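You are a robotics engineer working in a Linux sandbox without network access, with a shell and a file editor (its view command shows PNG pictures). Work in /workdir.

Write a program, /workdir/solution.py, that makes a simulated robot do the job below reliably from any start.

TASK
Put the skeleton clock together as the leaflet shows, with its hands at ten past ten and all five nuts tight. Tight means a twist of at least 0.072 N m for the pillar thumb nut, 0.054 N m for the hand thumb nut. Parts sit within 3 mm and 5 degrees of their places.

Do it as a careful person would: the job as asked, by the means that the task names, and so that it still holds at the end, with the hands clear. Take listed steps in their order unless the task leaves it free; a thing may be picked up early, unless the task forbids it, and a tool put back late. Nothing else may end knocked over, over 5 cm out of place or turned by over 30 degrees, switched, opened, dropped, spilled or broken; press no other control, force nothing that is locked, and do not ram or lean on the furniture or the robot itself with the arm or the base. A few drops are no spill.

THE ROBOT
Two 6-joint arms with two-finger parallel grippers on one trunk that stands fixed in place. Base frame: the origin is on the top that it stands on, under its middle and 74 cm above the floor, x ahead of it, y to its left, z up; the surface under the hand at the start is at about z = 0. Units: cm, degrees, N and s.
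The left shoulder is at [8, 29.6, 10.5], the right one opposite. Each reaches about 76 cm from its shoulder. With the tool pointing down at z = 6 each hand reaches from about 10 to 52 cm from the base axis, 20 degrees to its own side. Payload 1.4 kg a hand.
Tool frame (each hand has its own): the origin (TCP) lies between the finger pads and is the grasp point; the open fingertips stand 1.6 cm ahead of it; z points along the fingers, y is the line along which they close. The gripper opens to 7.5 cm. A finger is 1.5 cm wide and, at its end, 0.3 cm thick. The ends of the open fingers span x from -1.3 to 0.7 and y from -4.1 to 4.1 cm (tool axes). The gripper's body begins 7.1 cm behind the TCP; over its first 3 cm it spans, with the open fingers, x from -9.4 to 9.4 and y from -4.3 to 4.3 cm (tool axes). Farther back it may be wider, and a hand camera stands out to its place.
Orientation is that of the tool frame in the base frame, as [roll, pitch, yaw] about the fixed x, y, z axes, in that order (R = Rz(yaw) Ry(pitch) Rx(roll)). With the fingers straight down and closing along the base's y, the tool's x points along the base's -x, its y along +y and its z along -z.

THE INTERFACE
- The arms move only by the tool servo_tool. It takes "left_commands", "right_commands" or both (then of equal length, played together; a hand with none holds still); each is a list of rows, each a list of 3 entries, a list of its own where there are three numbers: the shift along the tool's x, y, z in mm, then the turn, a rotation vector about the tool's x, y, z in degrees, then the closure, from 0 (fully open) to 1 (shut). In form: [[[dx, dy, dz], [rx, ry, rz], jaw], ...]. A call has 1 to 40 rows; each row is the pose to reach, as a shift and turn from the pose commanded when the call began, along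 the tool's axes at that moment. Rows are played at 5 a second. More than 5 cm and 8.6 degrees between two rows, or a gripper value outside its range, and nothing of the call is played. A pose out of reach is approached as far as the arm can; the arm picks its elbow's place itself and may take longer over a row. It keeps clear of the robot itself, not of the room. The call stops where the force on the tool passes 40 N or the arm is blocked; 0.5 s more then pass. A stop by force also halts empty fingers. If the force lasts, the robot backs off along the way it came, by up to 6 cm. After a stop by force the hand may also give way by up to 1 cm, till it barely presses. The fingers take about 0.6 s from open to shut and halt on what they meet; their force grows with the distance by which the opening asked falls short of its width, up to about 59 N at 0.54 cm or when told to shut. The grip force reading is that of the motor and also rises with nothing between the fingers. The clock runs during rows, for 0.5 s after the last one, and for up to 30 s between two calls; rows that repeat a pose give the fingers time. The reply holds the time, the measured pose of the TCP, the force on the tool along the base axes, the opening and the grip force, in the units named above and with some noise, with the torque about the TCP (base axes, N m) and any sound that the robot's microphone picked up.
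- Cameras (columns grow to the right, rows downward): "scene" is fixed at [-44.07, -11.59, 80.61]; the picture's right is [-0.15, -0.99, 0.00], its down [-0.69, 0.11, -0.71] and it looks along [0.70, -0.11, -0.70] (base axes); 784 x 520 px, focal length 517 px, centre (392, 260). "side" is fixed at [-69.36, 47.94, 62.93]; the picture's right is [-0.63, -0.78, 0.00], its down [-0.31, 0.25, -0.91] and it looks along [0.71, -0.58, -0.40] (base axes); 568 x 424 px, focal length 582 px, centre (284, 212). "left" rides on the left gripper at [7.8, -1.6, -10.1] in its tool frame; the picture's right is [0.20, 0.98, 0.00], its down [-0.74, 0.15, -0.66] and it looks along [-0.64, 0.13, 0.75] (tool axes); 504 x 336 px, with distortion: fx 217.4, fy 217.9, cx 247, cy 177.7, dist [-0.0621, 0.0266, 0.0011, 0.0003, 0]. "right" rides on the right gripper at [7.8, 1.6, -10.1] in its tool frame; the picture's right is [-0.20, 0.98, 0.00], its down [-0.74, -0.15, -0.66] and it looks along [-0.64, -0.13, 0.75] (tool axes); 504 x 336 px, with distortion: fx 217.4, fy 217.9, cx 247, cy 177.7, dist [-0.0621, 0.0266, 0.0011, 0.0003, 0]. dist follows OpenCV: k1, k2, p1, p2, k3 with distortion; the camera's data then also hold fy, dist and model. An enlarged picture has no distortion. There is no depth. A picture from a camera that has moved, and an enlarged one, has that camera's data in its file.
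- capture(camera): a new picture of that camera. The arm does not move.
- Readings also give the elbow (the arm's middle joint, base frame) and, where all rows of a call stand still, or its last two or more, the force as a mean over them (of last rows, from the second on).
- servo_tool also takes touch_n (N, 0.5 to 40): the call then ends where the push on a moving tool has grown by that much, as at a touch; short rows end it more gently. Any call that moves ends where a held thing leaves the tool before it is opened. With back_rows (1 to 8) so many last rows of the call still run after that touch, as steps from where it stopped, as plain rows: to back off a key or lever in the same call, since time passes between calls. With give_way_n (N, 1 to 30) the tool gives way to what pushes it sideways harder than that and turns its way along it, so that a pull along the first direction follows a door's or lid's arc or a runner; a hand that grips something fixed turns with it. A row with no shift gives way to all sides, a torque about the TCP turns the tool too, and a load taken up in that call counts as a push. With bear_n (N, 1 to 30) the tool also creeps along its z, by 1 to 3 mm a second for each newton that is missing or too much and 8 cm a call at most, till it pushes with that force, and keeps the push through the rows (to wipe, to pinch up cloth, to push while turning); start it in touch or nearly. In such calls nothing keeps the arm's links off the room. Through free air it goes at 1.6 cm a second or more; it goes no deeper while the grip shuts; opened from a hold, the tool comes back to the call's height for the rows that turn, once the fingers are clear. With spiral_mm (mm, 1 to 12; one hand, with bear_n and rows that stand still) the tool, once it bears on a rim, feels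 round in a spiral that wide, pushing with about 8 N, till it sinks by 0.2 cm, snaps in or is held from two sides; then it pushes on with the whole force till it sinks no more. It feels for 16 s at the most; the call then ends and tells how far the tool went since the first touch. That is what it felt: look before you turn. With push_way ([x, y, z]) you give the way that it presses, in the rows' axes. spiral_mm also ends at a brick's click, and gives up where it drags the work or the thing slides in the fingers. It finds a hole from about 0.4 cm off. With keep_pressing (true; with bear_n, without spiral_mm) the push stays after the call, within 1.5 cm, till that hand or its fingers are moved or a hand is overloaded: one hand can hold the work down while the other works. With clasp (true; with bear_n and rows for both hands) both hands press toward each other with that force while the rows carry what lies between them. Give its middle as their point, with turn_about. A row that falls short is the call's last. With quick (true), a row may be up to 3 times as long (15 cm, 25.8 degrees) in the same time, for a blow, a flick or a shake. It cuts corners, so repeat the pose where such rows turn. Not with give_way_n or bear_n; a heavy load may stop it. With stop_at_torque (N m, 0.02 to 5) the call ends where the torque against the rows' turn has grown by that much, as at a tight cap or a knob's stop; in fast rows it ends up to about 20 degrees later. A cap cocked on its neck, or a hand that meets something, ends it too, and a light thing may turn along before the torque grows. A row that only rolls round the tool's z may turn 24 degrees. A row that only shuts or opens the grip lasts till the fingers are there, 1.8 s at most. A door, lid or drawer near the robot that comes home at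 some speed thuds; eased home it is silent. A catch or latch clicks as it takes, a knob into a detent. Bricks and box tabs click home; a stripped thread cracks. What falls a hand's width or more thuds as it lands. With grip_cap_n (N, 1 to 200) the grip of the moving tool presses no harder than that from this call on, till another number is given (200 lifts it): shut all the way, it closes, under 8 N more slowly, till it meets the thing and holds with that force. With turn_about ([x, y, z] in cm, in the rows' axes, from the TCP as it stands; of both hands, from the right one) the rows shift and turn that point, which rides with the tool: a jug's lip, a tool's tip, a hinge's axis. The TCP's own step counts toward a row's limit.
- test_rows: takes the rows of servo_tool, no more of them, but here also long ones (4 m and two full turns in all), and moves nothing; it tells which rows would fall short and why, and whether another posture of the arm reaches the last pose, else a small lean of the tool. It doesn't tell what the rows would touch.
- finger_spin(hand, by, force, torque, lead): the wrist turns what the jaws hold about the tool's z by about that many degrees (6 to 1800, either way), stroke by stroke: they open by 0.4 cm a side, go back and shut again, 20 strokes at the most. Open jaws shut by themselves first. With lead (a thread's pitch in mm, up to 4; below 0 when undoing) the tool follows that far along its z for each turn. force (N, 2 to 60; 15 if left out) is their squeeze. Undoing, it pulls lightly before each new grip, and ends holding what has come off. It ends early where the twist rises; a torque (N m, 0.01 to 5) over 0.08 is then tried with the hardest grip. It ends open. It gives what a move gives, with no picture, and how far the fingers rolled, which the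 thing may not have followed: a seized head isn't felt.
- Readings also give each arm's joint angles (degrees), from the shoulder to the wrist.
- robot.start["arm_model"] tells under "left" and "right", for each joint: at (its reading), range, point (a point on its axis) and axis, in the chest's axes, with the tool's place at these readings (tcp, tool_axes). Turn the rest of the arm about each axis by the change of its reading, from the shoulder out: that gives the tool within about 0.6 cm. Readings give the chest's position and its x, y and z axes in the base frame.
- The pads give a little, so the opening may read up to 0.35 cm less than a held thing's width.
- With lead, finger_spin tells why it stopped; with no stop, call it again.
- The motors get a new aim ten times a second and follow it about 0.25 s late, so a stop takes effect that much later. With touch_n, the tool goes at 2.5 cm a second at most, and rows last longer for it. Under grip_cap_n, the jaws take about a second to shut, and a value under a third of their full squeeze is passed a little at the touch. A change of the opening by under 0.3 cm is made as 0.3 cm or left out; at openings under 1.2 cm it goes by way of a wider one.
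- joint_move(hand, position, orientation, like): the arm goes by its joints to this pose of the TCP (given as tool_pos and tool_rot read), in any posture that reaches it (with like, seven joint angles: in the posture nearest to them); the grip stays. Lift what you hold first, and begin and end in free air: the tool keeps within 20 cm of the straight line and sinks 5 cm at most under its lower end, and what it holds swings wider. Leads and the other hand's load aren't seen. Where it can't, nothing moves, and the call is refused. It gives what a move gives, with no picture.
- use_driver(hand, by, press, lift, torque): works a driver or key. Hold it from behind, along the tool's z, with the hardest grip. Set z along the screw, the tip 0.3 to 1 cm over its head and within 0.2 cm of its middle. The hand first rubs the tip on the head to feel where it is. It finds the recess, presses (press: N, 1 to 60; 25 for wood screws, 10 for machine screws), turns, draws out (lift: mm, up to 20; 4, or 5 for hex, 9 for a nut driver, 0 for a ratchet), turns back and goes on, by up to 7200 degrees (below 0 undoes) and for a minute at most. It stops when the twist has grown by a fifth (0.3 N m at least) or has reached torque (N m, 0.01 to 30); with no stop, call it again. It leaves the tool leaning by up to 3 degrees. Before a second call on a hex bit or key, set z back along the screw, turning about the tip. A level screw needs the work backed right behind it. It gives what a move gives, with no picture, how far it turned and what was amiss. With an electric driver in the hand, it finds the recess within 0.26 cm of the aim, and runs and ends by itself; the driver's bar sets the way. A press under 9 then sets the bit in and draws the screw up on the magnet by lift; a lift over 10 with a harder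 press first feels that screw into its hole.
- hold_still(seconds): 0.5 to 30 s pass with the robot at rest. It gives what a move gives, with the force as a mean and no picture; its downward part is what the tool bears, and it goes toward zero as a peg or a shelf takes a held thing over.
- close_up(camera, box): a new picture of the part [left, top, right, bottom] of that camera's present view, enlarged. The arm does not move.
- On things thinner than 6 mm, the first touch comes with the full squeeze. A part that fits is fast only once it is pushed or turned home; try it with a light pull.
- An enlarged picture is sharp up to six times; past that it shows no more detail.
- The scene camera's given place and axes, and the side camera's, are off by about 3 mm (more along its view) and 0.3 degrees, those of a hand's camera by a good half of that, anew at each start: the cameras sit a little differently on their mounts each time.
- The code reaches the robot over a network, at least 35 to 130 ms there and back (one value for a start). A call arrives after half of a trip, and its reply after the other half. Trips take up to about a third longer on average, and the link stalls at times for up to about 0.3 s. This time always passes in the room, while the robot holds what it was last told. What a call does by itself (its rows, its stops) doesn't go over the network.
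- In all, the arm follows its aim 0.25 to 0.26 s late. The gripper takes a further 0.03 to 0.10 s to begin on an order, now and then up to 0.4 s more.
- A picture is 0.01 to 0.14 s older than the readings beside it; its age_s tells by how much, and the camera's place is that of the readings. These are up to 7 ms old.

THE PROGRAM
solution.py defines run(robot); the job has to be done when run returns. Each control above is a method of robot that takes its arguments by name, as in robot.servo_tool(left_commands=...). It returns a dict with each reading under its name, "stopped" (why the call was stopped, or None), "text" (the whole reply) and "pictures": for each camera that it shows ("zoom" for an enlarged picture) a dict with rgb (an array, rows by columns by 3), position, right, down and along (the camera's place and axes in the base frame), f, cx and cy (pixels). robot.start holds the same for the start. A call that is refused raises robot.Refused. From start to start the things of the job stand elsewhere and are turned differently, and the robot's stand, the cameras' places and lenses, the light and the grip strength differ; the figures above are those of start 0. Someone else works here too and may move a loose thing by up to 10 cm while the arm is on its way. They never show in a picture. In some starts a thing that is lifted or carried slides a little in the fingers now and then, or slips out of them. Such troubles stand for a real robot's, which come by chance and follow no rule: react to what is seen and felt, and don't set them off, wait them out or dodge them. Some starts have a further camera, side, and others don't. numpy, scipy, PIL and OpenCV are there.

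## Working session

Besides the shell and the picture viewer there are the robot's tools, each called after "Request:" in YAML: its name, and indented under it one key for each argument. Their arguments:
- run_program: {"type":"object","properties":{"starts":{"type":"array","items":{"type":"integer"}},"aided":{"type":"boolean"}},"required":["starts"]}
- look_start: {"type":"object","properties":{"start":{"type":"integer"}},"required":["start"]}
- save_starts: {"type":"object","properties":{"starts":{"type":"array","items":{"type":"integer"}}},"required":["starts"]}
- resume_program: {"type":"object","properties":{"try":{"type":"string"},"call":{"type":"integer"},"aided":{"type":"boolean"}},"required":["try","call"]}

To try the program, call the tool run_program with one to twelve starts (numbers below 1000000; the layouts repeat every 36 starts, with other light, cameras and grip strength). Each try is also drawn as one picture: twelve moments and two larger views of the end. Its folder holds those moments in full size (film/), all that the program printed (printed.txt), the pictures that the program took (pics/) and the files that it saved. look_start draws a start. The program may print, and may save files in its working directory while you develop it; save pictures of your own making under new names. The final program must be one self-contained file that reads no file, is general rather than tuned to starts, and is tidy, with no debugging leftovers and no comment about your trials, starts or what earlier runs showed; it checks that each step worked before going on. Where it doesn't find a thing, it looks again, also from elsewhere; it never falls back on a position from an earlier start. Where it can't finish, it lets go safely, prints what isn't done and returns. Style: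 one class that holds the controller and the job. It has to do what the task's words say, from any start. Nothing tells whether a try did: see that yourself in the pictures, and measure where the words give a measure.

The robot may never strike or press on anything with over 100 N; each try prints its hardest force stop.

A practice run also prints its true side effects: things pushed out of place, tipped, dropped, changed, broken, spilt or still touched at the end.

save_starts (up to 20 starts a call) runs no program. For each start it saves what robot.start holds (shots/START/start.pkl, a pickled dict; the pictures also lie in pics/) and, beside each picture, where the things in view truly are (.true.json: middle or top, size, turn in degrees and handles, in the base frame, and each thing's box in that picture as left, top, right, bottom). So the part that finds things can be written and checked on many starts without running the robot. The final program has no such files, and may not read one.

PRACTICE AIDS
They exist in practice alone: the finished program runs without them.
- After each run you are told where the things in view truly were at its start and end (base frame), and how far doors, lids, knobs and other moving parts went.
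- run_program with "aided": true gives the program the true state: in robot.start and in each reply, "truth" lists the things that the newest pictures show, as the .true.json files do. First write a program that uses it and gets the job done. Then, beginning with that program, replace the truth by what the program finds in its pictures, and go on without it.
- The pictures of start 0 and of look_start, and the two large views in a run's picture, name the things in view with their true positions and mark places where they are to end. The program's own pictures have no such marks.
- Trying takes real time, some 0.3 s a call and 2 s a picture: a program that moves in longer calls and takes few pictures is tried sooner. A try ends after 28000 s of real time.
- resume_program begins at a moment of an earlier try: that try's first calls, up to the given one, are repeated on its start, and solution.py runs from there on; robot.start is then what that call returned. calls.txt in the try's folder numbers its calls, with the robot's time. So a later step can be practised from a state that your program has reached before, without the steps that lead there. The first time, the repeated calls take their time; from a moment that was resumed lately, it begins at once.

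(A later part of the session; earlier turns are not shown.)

```bash
cd /workdir && cat src/10_geom.py src/20_vision.py
```

```text
import cv2
import numpy as np
from scipy.spatial import ConvexHull
from scipy.spatial.distance import cdist
from scipy.spatial.transform import Rotation

UP = np.array([0.0, 0.0, 1.0])


# ---------------------------------------------------------------- rigid motions (cm, radians)

def unit(v):
    v = np.asarray(v, float)
    return v / max(np.linalg.norm(v), 1e-12)


def spin(vector):
    return cv2.Rodrigues(np.asarray(vector, float))[0]


def turn_of(matrix):
    return Rotation.from_matrix(matrix[:3, :3]).as_rotvec()


def about(axis, angle):
    """The turn about a coordinate axis; an array of angles gives an array of turns."""
    i, j = (axis + 1) % 3, (axis + 2) % 3
    turn = np.zeros(np.shape(angle) + (3, 3))
    turn[..., axis, axis] = 1
    turn[..., i, i] = turn[..., j, j] = np.cos(angle)
    turn[..., j, i], turn[..., i, j] = np.sin(angle), -np.sin(angle)
    return turn


def rx(angle):
    return about(0, angle)


def ry(angle):
    return about(1, angle)


def rz(angle):
    return about(2, angle)


def pose(place=(0, 0, 0), axes=np.eye(3)):
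    t = np.zeros(np.broadcast_shapes(np.shape(place)[:-1], axes.shape[:-2]) + (4, 4))
    t[..., :3, :3], t[..., :3, 3], t[..., 3, 3] = axes, place, 1
    return t


def inverse(t):
    return np.linalg.inv(t)


def carry(t, points):
    moved = np.asarray(points, float) @ np.swapaxes(t[..., :3, :3], -1, -2)
    return moved + (t[..., None, :3, 3] if t.ndim > 2 and np.ndim(points) > 1 else t[..., :3, 3])


def shifted(t, by):
    return pose(t[..., :3, 3] + by, t[..., :3, :3])


def nudged(t, step):
    """The pose shifted by step[:3] and turned about its own origin by step[3:], in outer axes."""
    return pose(t[:3, 3] + step[:3], spin(step[3:]) @ t[:3, :3])


def gap(a, b):
    """The step that nudges pose a into pose b."""
    return np.concatenate([b[:3, 3] - a[:3, 3], turn_of(b[:3, :3] @ a[:3, :3].T)])


def swing(a, b):
    """The least turn that takes direction a to direction b."""
    axis = np.cross(a, b)
    return spin(unit(axis) * np.arctan2(np.linalg.norm(axis), np.dot(a, b)))


def wrap(a):
    return (a + np.pi) % (2 * np.pi) - np.pi


def heading(t):
    flat = swing(t[:3, 2], UP) @ t[:3, 0]
    return np.arctan2(flat[1], flat[0])


def lean(t):
    return np.degrees(np.arccos(np.clip(t[2, 2], -1, 1)))


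def skew(v):
    return np.array([[0, -v[2], v[1]], [v[2], 0, -v[0]], [-v[1], v[0], 0]])


def loose(across, height=None, tilt=0.0, turn=None):
    """A pose covariance from deviations in cm and degrees."""
    height, turn = across if height is None else height, tilt if turn is None else turn
    return np.diag(np.maximum([across, across, height, *np.radians([tilt, tilt, turn])], 1e-4) ** 2)


def passed_on(spread, pivot, at):
    """The covariance of pose `at`, given that of a frame `pivot` (in its own axes) to which it is tied."""
    link = np.kron(np.eye(2), pivot[:3, :3])
    link[:3, 3:] = -skew(at[:3, 3] - pivot[:3, 3]) @ pivot[:3, :3]
    return link @ spread @ link.T


# ---------------------------------------------------------------- pictures and edge models

class View:
    """An undistorted picture with its camera; `frame` has the columns right, down, along."""

    def __init__(self, picture, frame=None):
        self.rgb = picture["rgb"]
        self.f = picture["f"]
        self.centre = np.array([picture["cx"], picture["cy"]]) - 0.5
        axes = np.array([picture["right"], picture["down"], picture["along"]], float).T
        self.told = pose(picture["position"], Rotation.from_matrix(axes).as_matrix())
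        self.frame = self.told if frame is None else frame
        self.size = np.array(self.rgb.shape[1::-1])
        self.hidden = []
        self._tones = {}

    def project(self, points):
        local = carry(inverse(self.frame), points)
        depth = np.maximum(local[..., 2:], 0.1)
        return local[..., :2] / depth * self.f + self.centre

    def rays(self, pixels):
        flat = (np.asarray(pixels, float) - self.centre) / self.f
        return np.concatenate([flat, np.ones_like(flat[..., :1])], -1) @ self.frame[:3, :3].T

    def on_level(self, pixels, z=0.0):
        ray = self.rays(pixels)
        return self.frame[:3, 3] + ray * (z - self.frame[2, 3]) / np.minimum(ray[..., 2:], -1e-3)

    def scale(self, point):
        """Pixels to the cm at that point."""
        return self.f / max((point - self.frame[:3, 3]) @ self.frame[:3, 2], 1.0)

    def inside(self, pixels, border=3):
        return np.all((pixels > border) & (pixels < self.size - 1 - border), -1)

    def tones(self, blur=0.8):
        """Log brightness with stressed colour differences, which the light's strength hardly changes."""
        if blur not in self._tones:
            logs = np.log(cv2.GaussianBlur(self.rgb.astype(np.float32), (0, 0), blur) + 12)
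            mix = np.array([[0.33, 0.34, 0.33], [1.0, -1.0, 0.0], [0.35, 0.35, -0.7]], np.float32)
            self._tones[blur] = cv2.transform(logs, mix)
        return self._tones[blur]

    def sample(self, pixels, blur=0.8):
        grid = pixels.reshape(len(pixels), -1, 2).astype(np.float32)
        values = cv2.remap(self.tones(blur), grid, None, cv2.INTER_LINEAR, borderMode=cv2.BORDER_REPLICATE)
        return values.reshape(pixels.shape[:-1] + (3,))


def block(corners, stuff, lines=()):
    """A convex body and those of its edges (start, end, sharpness) that show in pictures."""
    corners = np.array(corners, float)
    faces = np.unique(ConvexHull(corners).equations.round(5), axis=0)
    return corners, faces, stuff, [(np.array(a, float), np.array(b, float), w) for a, b, w in lines]


def slab(outline, bottom, top, stuff, edges="t"):
    lines = [((*a, z), (*b, z), 1.0 if letter in edges else 0.3)
             for letter, z in (("t", top), ("b", bottom)) if letter in edges.lower()
             for a, b in zip(outline, list(outline[1:]) + [outline[0]])]
    return block([(x, y, z) for x, y in outline for z in (bottom, top)], stuff, lines)


def bar(x0, x1, y0, y1, bottom, top, stuff, edges="t"):
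    return slab([(x0, y0), (x1, y0), (x1, y1), (x0, y1)], bottom, top, stuff, edges)


class Solid:
    """A rigid thing made of upright tubes and convex blocks.

    A tube is (x, y, bottom, top, radius, bore, stuff, edges); `edges` names those that show in
    pictures: t(op rim), b(ottom rim), s(ides), h(ole); capitals stand for toothed or rounded rims.
    """

    def __init__(self, tubes=(), blocks=()):
        self.tubes, self.blocks = list(tubes), list(blocks)
        self.round = np.array([t[:6] for t in self.tubes], float).reshape(-1, 6)
        ring = np.array([(np.cos(a), np.sin(a), 0) for a in np.arange(16) * np.pi / 8])
        self.pieces = [(np.vstack([ring * r + (x, y, lo), ring * r + (x, y, hi)]), stuff)
                       for x, y, lo, hi, r, _, stuff, _ in self.tubes] + [(b[0], b[2]) for b in self.blocks]
        self.corners = np.vstack([corners for corners, _ in self.pieces])
        self.middle = (self.corners.min(0) + self.corners.max(0)) / 2
        self.radius = np.linalg.norm(self.corners - self.middle, axis=1).max()

    def outline(self, eye, spacing):
        """Edge points, their directions and their sharpness, for an eye in the solid's own frame."""
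        points, ways, sharp = [], [], []

        def line(a, b, weight=1.0):
            length = np.linalg.norm(b - a)
            n = int(round(length / spacing))
            if n:
                points.append(a + np.outer((np.arange(n) + 0.5) / n, b - a))
                ways.append(np.tile((b - a) / length, (n, 1)))
                sharp.append(np.full(n, weight))

        def circle(x, y, z, r, weight=1.0):
            n = max(int(2 * np.pi * r / spacing), 6)
            c, s = np.cos(np.arange(n) * 2 * np.pi / n), np.sin(np.arange(n) * 2 * np.pi / n)
            points.append(np.stack([x + r * c, y + r * s, np.full(n, z)], 1))
            ways.append(np.stack([-s, c, np.zeros(n)], 1))
            sharp.append(np.full(n, weight))

        for x, y, lo, hi, r, bore, _, edges in self.tubes:
            for letter, z in (("t", hi), ("b", lo)):
                if letter in edges.lower():
                    circle(x, y, z, r, 1.0 if letter in edges else 0.3)
                if "h" in edges and (letter == "t" or eye[2] < lo or hi - lo < bore):
                    circle(x, y, z, bore)
            away = np.hypot(eye[0] - x, eye[1] - y)
            if "s" in edges and away > r:
                for side in (-1, 1):
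                    a = np.arctan2(eye[1] - y, eye[0] - x) + side * np.arccos(r / away)
                    foot = np.array([x + r * np.cos(a), y + r * np.sin(a), lo])
                    line(foot, foot + UP * (hi - lo))
        for _, _, _, lines in self.blocks:
            for a, b, weight in lines:
                line(a, b, weight)
        return np.vstack(points), np.vstack(ways), np.concatenate(sharp)

    def hides(self, points, eye, slack=0.012):
        """Which points lie behind or inside the solid, seen from the eye (all in its own frame)."""
        ray = eye - points
        rise = np.where(np.abs(ray[:, 2]) < 1e-9, 1e-9, ray[:, 2])[:, None]

        def between(lo, hi):
            a, b = (lo + slack - points[:, 2:]) / rise, (hi - slack - points[:, 2:]) / rise
            return np.maximum(np.minimum(a, b), 0), np.minimum(np.maximum(a, b), 1)

        x, y, lo, hi, r, bore = self.round.T
        first, last = between(lo, hi)
        dx, dy = points[:, :1] - x, points[:, 1:2] - y
        aa = (ray[:, :1] ** 2 + ray[:, 1:2] ** 2) + 1e-12
        ab, bb = dx * ray[:, :1] + dy * ray[:, 1:2], dx * dx + dy * dy

        def off(t):
            return (aa * t + 2 * ab) * t + bb

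        hit = ((first < last) & (off(np.clip(-ab / aa, first, last)) < (r - slack) ** 2)
               & (np.maximum(off(first), off(last)) > (bore + slack) ** 2)).any(1)
        for _, faces, _, _ in self.blocks:
            speed = ray @ faces[:, :3].T
            t = -(points @ faces[:, :3].T + faces[:, 3] + slack) / np.where(np.abs(speed) < 1e-9, 1e-9, speed)
            hit |= np.where(speed < -1e-9, t, 0).max(1) < np.where(speed >= -1e-9, t, 1).min(1)
        return hit

    def distance(self, points):
        """How far each point (in the solid's own frame) lies outside it."""
        x, y, lo, hi, r, bore = self.round.T
        out = np.hypot(points[:, :1] - x, points[:, 1:2] - y)
        out = np.maximum(out - r, np.where(bore > 2, bore - out, -1))
        over = np.maximum(lo - points[:, 2:], points[:, 2:] - hi)
        near = (np.hypot(np.maximum(out, 0), np.maximum(over, 0)) + np.minimum(np.maximum(out, over), 0))
        near = near.min(1, initial=99.0)
        for _, faces, _, _ in self.blocks:
            near = np.minimum(near, (points @ faces[:, :3].T + faces[:, 3]).max(1))
        return near


class Balls:
    """A rough body made of spheres, in the base frame."""

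    def __init__(self, centres, radii):
        self.centres, self.radii = centres, radii
        self.middle = centres.mean(0)
        self.radius = (np.linalg.norm(centres - self.middle, axis=1) + radii).max()

    def hides(self, points, eye):
        ray, off = eye - points, self.centres - points[:, None]
        share = np.clip(np.einsum("nk,nmk->nm", ray, off) / (ray ** 2).sum(1)[:, None], 0, 1)
        return (np.linalg.norm(off - share[..., None] * ray[:, None], axis=2) < self.radii).any(1)

    def distance(self, points):
        return (cdist(points, self.centres) - self.radii).min(1)


def visible_edges(view, solid, at, most=500):
    """Edge points of the solid at pose `at` that the view can see: points, pixels, normals, sharpness."""
    eye = carry(inverse(at), view.frame[:3, 3])
    spacing = max(3.0 / view.scale(carry(at, solid.middle)), solid.radius / 80)
    points, ways, sharp = solid.outline(eye, spacing)
    world = carry(at, points)
    keep = np.flatnonzero(view.inside(view.project(world)) & ((world - view.frame[:3, 3]) @ view.frame[:3, 2] > 2))
    if len(keep) > 2 * most:
        keep = keep[np.linspace(0, len(keep) - 1, 2 * most).astype(int)]
    keep = keep[~solid.hides(points[keep], eye)]
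    for other, place in view.hidden:
        if other is not solid or np.abs(place - at).max() > 1.0:
            back = inverse(place)
            keep = keep[~other.hides(carry(back, world[keep]), carry(back, view.frame[:3, 3]))]
    pixels = view.project(world[keep])
    way = view.project(world[keep] + 0.01 * ways[keep] @ at[:3, :3].T) - pixels
    way /= np.maximum(np.linalg.norm(way, axis=1), 1e-9)[:, None]
    return points[keep], pixels, way[:, ::-1] * [1, -1], sharp[keep]


def edge_peaks(view, pixels, normals, reach, blur=0.8):
    """Where along each normal the picture has edges of the same direction, and how clear they are."""
    steps = np.arange(-reach - 2, reach + 3)
    across = np.array([-1.5, 0, 1.5]) * max(blur, 1)
    along = normals[:, ::-1] * [1, -1]
    grid = (pixels[:, None, None] + steps[:, None, None] * normals[:, None, None]
            + across[:, None] * along[:, None, None])
    tones = view.sample(grid, blur)
    middle = tones.mean(2)
    rise = np.linalg.norm(middle[:, 2:] - middle[:, :-2], axis=2) / 2
    askew = np.linalg.norm(tones[:, 1:-1, 2] - tones[:, 1:-1, 0], axis=2) / (2 * across[2])
    a, b, c = rise[:, :-2], rise[:, 1:-1], rise[:, 2:]
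    place = steps[2:-2] + np.clip(0.5 * (a - c) / np.minimum(a - 2 * b + c, -1e-9), -0.5, 0.5)
    power = np.maximum(b - 1.5 * askew[:, 1:-1], 0) * max(blur, 1)
    clear = np.where((b > a) & (b >= c), power ** 2 / (power ** 2 + 0.03 ** 2), 0)
    return place, clear


def fit(views, solid, start, spread, reach=0.3, mean=None):
    """Fit the solid's edges to the views.

    `spread` is the 6 x 6 covariance of the pose round `mean`; `reach` (cm) is how far off the edges
    of `start` may lie. Returns the pose, its covariance and the share of edges that were found.
    """
    mean = start if mean is None else mean
    prior = np.linalg.inv(spread)
    at, known, found = start, prior, 0.0
    finest = min(0.7 / v.scale(carry(start, solid.middle)) for v in views)
    stages = [reach / 2]
    while stages[-1] > 1.3 * finest:
        stages.append(max(stages[-1] / 2.2, finest))
    for width in stages + stages[-1:]:
        lines = []
        for view in views:
            points, pixels, normals, sharp = visible_edges(view, solid, at)
            if len(points) > 5:
                scale = view.scale(carry(at, solid.middle))
                sigma = np.maximum(width * scale, np.where(sharp < 1, max(0.05 * scale, 0.7), 0.7))
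                blur = 0.8 if width * scale < 5 else 1.6
                place, clear = edge_peaks(view, pixels, normals, int(2.5 * sigma.max()) + 1, blur)
                lines.append((view, points, pixels, normals, sharp, sigma, place, clear))
        if not lines:
            return start, spread, 0.0
        for _ in range(4):
            known, pull, hits, total = prior.copy(), prior @ gap(at, mean), 0.0, 0.0
            for view, points, pixels, normals, sharp, sigma, place, clear in lines:
                world = carry(at, points)
                now = view.project(world)
                miss = place - ((now - pixels) * normals).sum(1)[:, None]
                likely = clear * np.exp(-0.5 * (miss / sigma[:, None]) ** 2)
                weight = likely.sum(1)
                error = (likely * miss).sum(1) / (weight + 1e-9)
                depth = (world - view.frame[:3, 3]) @ view.frame[:3, 2]
                slope = np.column_stack([normals * view.f, -((now - view.centre) * normals).sum(1)])
                slope = slope / depth[:, None] @ view.frame[:3, :3].T
                slope = np.hstack([slope, np.cross(world - at[:3, 3], slope)])
                trust = sharp * weight / (weight + 0.25) / sigma ** 2 / 4
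                known += slope.T @ (slope * trust[:, None])
                pull += slope.T @ (trust * error)
                hits += (sharp * (clear * np.exp(-0.5 * (miss / (1.6 * sigma[:, None])) ** 2)).max(1)).sum()
                total += sharp.sum()
            at, found = nudged(at, np.linalg.solve(known, pull)), hits / total
    return at, np.linalg.inv(known), found


def edge_maps(view, shrink):
    """How clearly each pixel of the shrunk picture lies near an edge, for eight directions."""
    tones = cv2.resize(view.tones(), None, fx=1 / shrink, fy=1 / shrink, interpolation=cv2.INTER_AREA)
    gx, gy = cv2.Sobel(tones, -1, 1, 0) / 8, cv2.Sobel(tones, -1, 0, 1) / 8
    xx, yy, xy = (gx * gx).sum(2), (gy * gy).sum(2), (gx * gy).sum(2)
    power = xx + yy
    maps = []
    for a in np.arange(8) * np.pi / 8:
        match = ((xx - yy) * np.cos(2 * a) + 2 * xy * np.sin(2 * a)) / (power + 0.03 ** 2)
        maps.append(cv2.GaussianBlur(np.where(match > 0, match ** 3, 0.3 * match).astype(np.float32), (0, 0), 0.9))
    return maps


def slide(view, solid, guesses, reach, keep=3, grain=0.12):
    """Slide each guess across the picture by up to `reach` cm; the best (score, pose), best first."""
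    middle = carry(guesses[0], solid.middle)
    shrink = max(1.0, grain * view.scale(middle))
    span = int(reach * view.scale(middle) / shrink) + 1
    maps = [np.pad(m, span + 2) for m in edge_maps(view, shrink)]
    found = []
    for guess in guesses:
        _, pixels, normals, sharp = visible_edges(view, solid, guess, most=200)
        if len(pixels) < 8:
            continue
        cells = np.round((pixels + 0.5) / shrink - 0.5).astype(int) + 2
        kinds = np.round(np.arctan2(normals[:, 1], normals[:, 0]) / (np.pi / 8)).astype(int) % 8
        score = np.zeros((2 * span + 1, 2 * span + 1), np.float32)
        for (u, v), kind in zip(cells, kinds):
            score += maps[kind][v:v + 2 * span + 1, u:u + 2 * span + 1]
        score /= len(cells)
        rows, columns = np.nonzero(score >= cv2.dilate(score, np.ones((5, 5))))
        centre = carry(guess, solid.middle)
        for i in np.argsort(-score[rows, columns])[:keep]:
            pixel = view.project(centre) + (np.array([columns[i], rows[i]]) - span) * shrink
            moved = view.frame[:3, 3] + view.rays(pixel) * ((centre - view.frame[:3, 3]) @ view.frame[:3, 2])
            found.append((float(score[rows[i], columns[i]]), shifted(guess, moved - centre)))
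    return sorted(found, key=lambda f: -f[0])[:keep]
```

```bash
cd /workdir && cat src/30_shapes.py src/40_arm.py src/50_control.py
```

```text
# ---------------------------------------------------------------- the kit and its surroundings

def tube(bottom, top, radius, stuff, edges, bore=0.0, at=(0.0, 0.0)):
    return (*at, bottom, top, radius, bore, stuff, edges)


def mirrored(half):
    return list(half) + [(-x, y) for x, y in reversed(half)]


def wheel(level, radius, inner, stuff, height, pinion):
    """A spoked wheel with a pinion on a steel tube that ends in a hub."""
    return Solid([tube(0, level, 0.49, "steel", "bs"), tube(pinion, pinion + 0.55, 0.66, "steel", "TB"),
                  tube(level, level + 0.18, radius, stuff, "TBh", inner),
                  tube(level - 0.05, height, 0.6, "steel", "tsh", 0.24)])


def clock_hand(collar, bore, neck, spade, tip):
    """A collar with a blade along y; neck, spade and tip are (half width, y) of the blade."""
    return Solid([tube(0, 0.8, collar, "black", "tbsh", bore)],
                 [slab(mirrored([(0.19, collar - 0.05), neck]), 0, 0.08, "black"),
                  slab(mirrored([neck, spade, tip]), 0, 0.08, "black")])


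def thumb_nut(radius, height, stuff):
    return Solid([tube(0, height - 0.08, radius, stuff, "Tbs"),
                  tube(height - 0.08, height, radius - 0.08, stuff, "Th", 0.26)])


PILLARS = [(-6.2, -4.2), (6.2, -4.2), (5.0, 4.2), (-5.0, 4.2)]
PINS = {"barrel": (-3.23, -0.79), "copper": (2.72, 1.31), "anchor": (-1.70, 3.33), "escape": (0.90, 3.33)}
DIAL_PINS = [(-4.4, -1.4), (4.4, -1.4), (0.0, 4.3)]
MINUTE_PIN = (1.96, -1.4)
WASHER, PILLAR_TOP, PIN_TOP, STUD_TOP, ARBOR_TOP = 2.25, 6.75, 4.8, 7.9, 12.35

BOARD = Solid(
    [tube(2.1, PILLAR_TOP, 0.42, "brass", "tbs", at=p) for p in PILLARS]
    + [tube(PILLAR_TOP, STUD_TOP, 0.21, "steel", "Tbs", at=p) for p in PILLARS]
    + [tube(2.1, WASHER, 0.51, "steel", "t", at=p) for p in [(0, 0), *PINS.values()]]
    + [tube(WASHER, PIN_TOP, 0.2, "steel", "Tbs", at=p) for p in PINS.values()]
    + [tube(WASHER, ARBOR_TOP, 0.2, "steel", "Tbs")],
    [slab(mirrored([(6.97, -7.42), (8.92, -5.47), (8.92, 5.47), (6.97, 7.42)]), 0.05, 1.75, "wood", "TB"),
     slab(mirrored([(7.2, -5.2), (7.2, -2.0), (5.8, 5.4)]), 1.75, 2.1, "brass"),
     bar(-1.71, 1.71, -6.8, -5.77, 1.75, 1.8, "brass")])

BARREL = Solid([tube(0, 0.33, 2.77, "brass", "TB"), tube(0.33, 1.72, 2.29, "brass", "Tbs"),
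                tube(1.72, 2.8, 0.6, "brass", "tbsh", 0.24)])
LARGE_WHEEL = wheel(2.12, 2.46, 1.97, "brass", 3.5, 0.0)
COPPER_WHEEL = wheel(2.62, 2.16, 1.67, "copper", 3.8, 2.0)
ESCAPE_WHEEL = wheel(3.12, 1.47, 1.07, "steel", 4.3, 2.5)
ANCHOR = Solid(
    [tube(0, 3.05, 0.49, "steel", "bs"), tube(3.05, 4.3, 0.6, "steel", "tsh", 0.24)],
    [slab([(x, side * y) for x, y in outline], 3.11, 3.35, "blue", "tb") for side in (1, -1) for outline in
     ([(0.25, 0.6), (1.09, 1.64), (1.3, 1.31), (0.45, 0.27)], [(1.09, 1.64), (1.5, 1.64), (1.65, 1.25), (1.3, 1.31)])])
PLATE = Solid(
    [tube(0.3, 1.22, 0.69, "brass", "tbsh", 0.27), tube(0.3, 1.22, 0.44, "brass", "tbs", at=MINUTE_PIN),
     tube(1.22, 2.26, 0.2, "steel", "Ts", at=MINUTE_PIN)]
    + [tube(0.3, 1.17, 0.2, "steel", "Tbs", at=p) for p in DIAL_PINS]
    + [tube(0.29, 0.3, 0.3, "hole", "t", at=p) for p in PILLARS],
    [bar(-6.9, 6.9, -4.9, -3.5, 0.05, 0.29, "brass", "tB"), bar(-5.7, 5.7, 3.5, 4.9, 0.05, 0.29, "brass", "tB"),
     bar(-0.8, 0.8, -3.5, 3.5, 0.05, 0.29, "brass", "tB")]
    + [bar(side * x0, side * x1, y0, y1, 0.05, 0.29, "brass", "tB") for side in (1, -1)
       for x0, x1, y0, y1 in ((5.0, 5.7, -3.5, 3.5), (0.8, 5.0, -2.0, -0.8))])
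CANNON = Solid([tube(0, 0.45, 0.7, "steel", "TB"), tube(0.45, 2.72, 0.43, "steel", "tbsh", 0.24)])
MINUTE_WHEEL = Solid([tube(0, 0.2, 1.79, "brass", "TBh", 1.265), tube(0, 1.3, 0.67, "steel", "Tsh", 0.24)])
HOUR_WHEEL = Solid([tube(0, 0.2, 1.86, "brass", "TBh", 1.36), tube(0, 1.4, 0.84, "brass", "tbs"),
                    tube(1.4, 2.2, 0.64, "brass", "Tsh", 0.45)])
DIAL = Solid([tube(1.7, 2.48, 5.78, "brass", "Tbs", 3.4), tube(2.48, 2.5, 5.68, "paper", "th", 3.46)]
             + [tube(0, 1.7, 0.52, "brass", "bs", at=p) for p in DIAL_PINS])
HOUR_HAND = clock_hand(0.94, 0.67, (0.14, 2.59), (0.43, 2.91), (0.06, 3.89))
MINUTE_HAND = clock_hand(0.69, 0.24, (0.12, 3.72), (0.25, 4.0), (0.03, 5.41))
PILLAR_NUT = thumb_nut(0.79, 0.9, "brass")
HAND_NUT = thumb_nut(0.63, 1.0, "steel")

LEAFLET_FACE = [(-21.2, -9.65, 0.25), (21.2, -9.65, 0.25), (21.2, 5.5, 26.2), (-21.2, 5.5, 26.2)]
LEAFLET = Solid([], [block(LEAFLET_FACE + [(x, y + 0.3, z - 0.2) for x, y, z in LEAFLET_FACE], "paper",
                           [(LEAFLET_FACE[i - 1], LEAFLET_FACE[i], 1.0) for i in range(4)])])
PEG_BOARD = Solid([tube(1.0, 1.8, 0.15, "steel", "", at=(7.6 * i, 7.2 * j)) for i in (-1, 0, 1) for j in (-1, 0, 1)],
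                  [bar(-11.5, 11.5, -10.8, 10.8, 0, 1.0, "wood", "tB")])


class Thing:
    """A shape and the belief about where it is."""

    def __init__(self, name, solid):
        self.name, self.solid = name, solid
        self.at, self.spread = None, None


class Part(Thing):
    """A part of the kit.

    `seat` is its place on the backboard and `entry` how high above that it comes free of its pin.
    `hold` is (width, lowest height for the fingertips) where it is gripped; `bearing` is the turn
    about the pin that it needs, if any, and `twist` the torque that makes a nut tight.
    """

    def __init__(self, name, solid, seat, entry, hold, bearing=None, twist=None):
        super().__init__(name, solid)
        self.seat = pose(seat, rz(np.radians(bearing or 0.0)))
        self.entry, (self.width, self.low) = entry, hold
        self.keyed, self.twist = bearing is not None, twist
        self.seated = False


def kit():
    """The parts in the leaflet's order."""
    plate, pin, arbor = PILLAR_TOP + 0.3, PIN_TOP + 0.15, ARBOR_TOP + 0.35
    bush = PILLAR_TOP + 1.22

    def part(name, solid, place, level, top, hold, **more):
        return Part(name, solid, (*place, level), top - level, hold, **more)

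    return [
        part("barrel", BARREL, PINS["barrel"], WASHER, pin, (1.2, 1.8)),
        part("large wheel", LARGE_WHEEL, (0, 0), WASHER, arbor, (1.2, 2.3)),
        part("copper wheel", COPPER_WHEEL, PINS["copper"], WASHER, pin, (1.2, 2.8)),
        part("anchor", ANCHOR, PINS["anchor"], WASHER, pin, (1.2, 3.35), bearing=0),
        part("escape wheel", ESCAPE_WHEEL, PINS["escape"], WASHER, pin, (1.2, 3.3)),
        part("front plate", PLATE, (0, 0), PILLAR_TOP, arbor, (1.4, 0.3), bearing=0),
        *[part(f"pillar nut {i + 1}", PILLAR_NUT, p, plate, STUD_TOP + 0.15, (1.6, 0.0), twist=0.072)
          for i, p in enumerate(PILLARS)],
        part("minute wheel", MINUTE_WHEEL, MINUTE_PIN, bush, PILLAR_TOP + 2.4, (1.2, 0.2)),
        part("cannon pinion", CANNON, (0, 0), bush, arbor, (0.86, 1.6)),
        part("hour wheel", HOUR_WHEEL, (0, 0), bush + 0.5, arbor, (1.7, 0.4)),
        part("dial", DIAL, (0, 0), plate, PILLAR_TOP + 1.3, (2.4, 1.5), bearing=0),
        part("hour hand", HOUR_HAND, (0, 0), bush + 1.9, arbor, (1.9, 0.0), bearing=55),
        part("minute hand", MINUTE_HAND, (0, 0), bush + 2.7, arbor, (1.4, 0.0), bearing=-60),
        part("hand nut", HAND_NUT, (0, 0), bush + 3.5, arbor, (1.3, 0.0), twist=0.054),
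    ]


# ---------------------------------------------------------------- the arms

FLIP = np.diag([-1.0, 1.0, -1.0])
UPPER_ARM, FOREARM, WRIST, REACH = 26.4, np.array([24.5, 0, 6.0]), 7.4, np.array([-4.4, 0, -16.625])
LOWEST, HIGHEST = np.radians([[-145, -86, -74, -170, -86, -116], [145, 116, 83, -3.5, 86, 116]])
TIP = 1.6


def fingers(width):
    """Both fingers at that opening, in the tool's frame."""
    blocks = []
    for side in (1, -1):
        tip, knee, root = [[(x, side * (width / 2 + y), z) for x, y in ((0.66, inner), (0.66, outer), (far, outer), (far, inner))]
                           for z, inner, outer, far in ((1.46, 0, 0.26, -0.54), (-1.18, 0.08, 0.73, -2.85), (-5.6, 0.38, 2.57, -6.86))]
        blocks.append(block(tip + knee, "robot", [(tip[1], knee[1], 1), (tip[3], knee[3], 1), (tip[0], tip[3], 1), (tip[0], tip[1], 1)]))
        blocks.append(block(knee + root, "robot", [(knee[1], root[1], 1), (knee[3], np.add(knee[3], root[3]) / 2, 1)]))
    return Solid([], blocks)


def gripper_balls(width, camera):
    """Spheres (x, y, z, radius) that fill the gripper, in the tool's frame."""
    balls = [(-4.4, 0, -12, 3.2), (-4.4, 0, -16.5, 3.2), (8.5, camera[1], -11.5, 2.0),
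             (5, camera[1], -12.5, 1.3), (1.5, camera[1], -12.5, 1.3)]
    for x in (-8.3, -5.7, -3.1, -0.6):
        balls += [(x, y, -8.5, 1.6) for y in (-3, 0, 3)] + [(x, side * (width / 2 + 1.2), -6.6, 1.5) for side in (1, -1)]
    for z in (1.45, 1.0, 0.5, 0.0, -0.6, -1.2, -1.9, -2.7, -3.6, -4.7):
        r = np.interp(-z, [-1.45, 1.2, 5.6], [0.15, 0.37, 1.25])
        far = np.interp(-z, [-1.6, 3.8, 5.6], [-0.6, -5.5, -9.5]) + r
        balls += [(x, side * (width / 2 + r), z, r) for side in (1, -1) for x in (0.66 - r, (0.66 - r + far) / 2, far)]
    return np.array(balls)


class Arm:
    """One arm's geometry and state. Joint angles are true ones, unless they are called read or aimed."""

    def __init__(self, name, start):
        self.name = name
        self.base = np.array(start["arm_model"][name]["point"][0]) * [1, 1, 0] + np.array(start["chest position"]) * UP
        self.offset, self.shift = np.zeros(6), np.zeros(6)
        self.mount = inverse(told_pose(start, name)) @ View(start["pictures"][name]).told
        self.band = np.radians([[0.45, 1.05, 1.1, 0.8, 0.9, 1.05]] * 2)
        self.read = self.aim = self.solve(told_pose(start, name))
        self.width = self.opening = min(start[name + "_width"], 7.5)
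        self.held = None

    @property
    def joints(self):
        return self.read + self.offset

    @property
    def tool(self):
        return self.place(self.joints)

    def camera(self, joints):
        return self.place(joints) @ nudged(self.mount, self.shift)

    def links(self, joints):
        """Shoulder, elbow, end of the forearm, the wrist's frame before its roll, and the tool's pose."""
        yaw, (upper, fore, wrist) = rz(joints[..., 0]), np.moveaxis(np.cumsum(joints[..., 1:4], -1), -1, 0)
        shoulder = self.base + 2 * yaw[..., 0]
        elbow = shoulder + UPPER_ARM * (yaw @ ry(upper))[..., 2]
        end = elbow + yaw @ ry(fore) @ FOREARM
        axes = yaw @ ry(wrist)
        hand = pose(end - WRIST * axes[..., 2], axes @ rx(joints[..., 4]))
        axes = hand[..., :3, :3] @ rz(joints[..., 5])
        return shoulder, elbow, end, hand, pose(hand[..., :3, 3] + axes @ REACH, axes @ FLIP)

    def place(self, joints):
        return self.links(joints)[-1]

    def solve(self, tool):
        """The joint angles for tool poses; NaN where they are out of reach."""
        axes = tool[..., :3, :3] @ FLIP
        x, y, z = np.moveaxis(tool[..., :3, 3] - axes @ REACH - self.base, -1, 0)
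        yaw = np.arctan2(y, x)
        m = rz(-yaw) @ axes
        pitch = np.arctan2(m[..., 0, 2], m[..., 2, 2])
        out, up, fore = np.hypot(x, y) - 2 + WRIST * np.sin(pitch), z + WRIST * np.cos(pitch), np.linalg.norm(FOREARM)
        bend = (out ** 2 + up ** 2 - UPPER_ARM ** 2 - fore ** 2) / (2 * UPPER_ARM * fore)
        bend = np.arccos(np.where(np.abs(bend) <= 1, bend, np.nan))
        upper = np.arctan2(out, up) - np.arctan2(fore * np.sin(bend), UPPER_ARM + fore * np.cos(bend))
        elbow = bend - np.arctan2(FOREARM[0], FOREARM[2])
        return np.stack([yaw, upper, elbow, pitch - upper - elbow, -np.arcsin(np.clip(m[..., 1, 2], -1, 1)),
                         np.arctan2(m[..., 1, 0], m[..., 1, 1])], -1)

    def slack(self, joints):
        """How far (degrees) the nearest joint is from its end; negative beyond it."""
        read = joints - self.offset
        room = np.minimum(read - LOWEST, HIGHEST - read).min(-1)
        return np.degrees(np.nan_to_num(room, nan=-1.0))

    def balls(self, joints, width):
        """Centres and radii of spheres that fill the arm; the gripper's come first."""
        shoulder, elbow, end, hand, tool = self.links(joints)
        grip = gripper_balls(width, self.mount[:3, 3])
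        wrist = carry(hand, [(0, 0, 0), (5.3, 0, 0), (2.5, 4, 6), (2.5, -4, 6)])
        limbs = np.stack([a + (b - a) * share for a, b in ((end, elbow), (elbow, shoulder))
                          for share in np.arange(5) / 5], -2)
        return (np.concatenate([carry(tool, grip[:, :3]), wrist, limbs], -2),
                np.concatenate([grip[:, 3], [3.5, 3.7, 4, 4], [4.5] * 5, [6, 5.5, 4.5, 4.5, 4.5]]))


def told_pose(reply, name):
    return pose(reply[name + "_tool_pos"], Rotation.from_euler("xyz", reply[name + "_tool_rot"], degrees=True).as_matrix())


# ---------------------------------------------------------------- the controller and the job

class Trouble(Exception):
    """A step did not work out."""


class ClockMaker:
    def __init__(self, robot):
        self.robot = robot
        self.arms = [Arm(name, robot.start) for name in ("left", "right")]
        self.reply = robot.start
        self.random = np.random.default_rng(0)
        self.board = Thing("backboard", BOARD)
        self.leaflet = Thing("leaflet", LEAFLET)
        self.peg_board = Thing("peg board", PEG_BOARD)
        self.parts = kit()

    # ------------------------------------------------------------ joint control

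    def call(self, control, **arguments):
        self.reply = getattr(self.robot, control)(**arguments)
        for arm in self.arms:
            if arm.name + "_tool_pos" in self.reply:
                arm.read = arm.solve(told_pose(self.reply, arm.name))
                arm.width = self.reply[arm.name + "_width"]
        return self.reply

    def take_aim(self, arm):
        """Make the commanded pose a known one: the one the arm is in."""
        told, aim = self.reply, arm.read
        self.call("joint_move", hand=arm.name, position=list(told[arm.name + "_tool_pos"]),
                  orientation=list(told[arm.name + "_tool_rot"]))
        arm.aim = aim

    def play(self, arm, aims, **options):
        """Command these read joint angles one row after another; True unless the robot stopped."""
        rows = [arm.aim]
        for aim in aims:
            step = gap(arm.place(rows[-1]), arm.place(aim))
            count = int(max(np.linalg.norm(step[:3]) / 4.6, np.degrees(np.linalg.norm(step[3:])) / 8.0)) + 1
            rows += list(np.linspace(rows[-1], aim, count + 1)[1:])
        for first in range(1, len(rows), 40):
            steps = inverse(arm.place(arm.aim)) @ arm.place(np.array(rows[first:first + 40]))
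            commands = [[(10 * s[:3, 3]).tolist(), np.degrees(turn_of(s)).tolist(), 1 - arm.opening / 7.5] for s in steps]
            reply = self.call("servo_tool", **{arm.name + "_commands": commands}, **options)
            arm.aim = rows[first + len(steps) - 1]
            if reply["stopped"]:
                arm.aim = arm.read
                return False
        return True

    def drive(self, arm, route, pace=3.2, rest=1, **options):
        """Go through these joint angles, `pace` cm to the row, each joint's aim ahead by its dead band."""
        route = np.array([arm.joints, *route]) - arm.offset
        tools = arm.place(route)
        lengths = [max(np.linalg.norm(g[:3]), 28 * np.linalg.norm(g[3:]), 20 * np.abs(b - a).max(), 1e-6)
                   for g, a, b in zip(map(gap, tools, tools[1:]), route, route[1:])]
        marks = np.concatenate([[0], np.cumsum(lengths)])
        count = int(marks[-1] / pace) + 1
        speeds = np.minimum(np.minimum(np.arange(1, count + 4) / 2, np.arange(count + 3, 0, -1) ** 1.5 / 8), 1)
        speeds = speeds if count > 1 else np.ones(1)
        places = np.concatenate([[0], np.cumsum(speeds)]) / speeds.sum() * marks[-1]
        reads = np.stack([np.interp(places, marks, joint) for joint in route.T], 1)
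        ways = np.diff(reads, axis=0)
        ways = np.sign(ways) * (np.abs(ways) > np.radians(0.012) / len(ways))
        leads = ways * np.where(ways > 0, arm.band[0], arm.band[1])
        aims = np.vstack([reads[0] + 0.7 * leads[0], reads[1:] + leads, np.tile(reads[-1] + leads[-1], (rest, 1))])
        before = arm.read
        done = self.play(arm, np.clip(aims, LOWEST - 0.025, HIGHEST + 0.025), **options)
        if done and marks[-1] < 1.5:
            short = (reads[-1] - arm.read) * ways[-1]
            stuck = (short > 0) & (np.abs(arm.read - before) < np.radians(0.02))
            arm.band += [ways[-1] > 0, ways[-1] < 0] * np.clip(0.6 * short + np.radians(0.03) * stuck, -0.004, 0.004)
        return done
```

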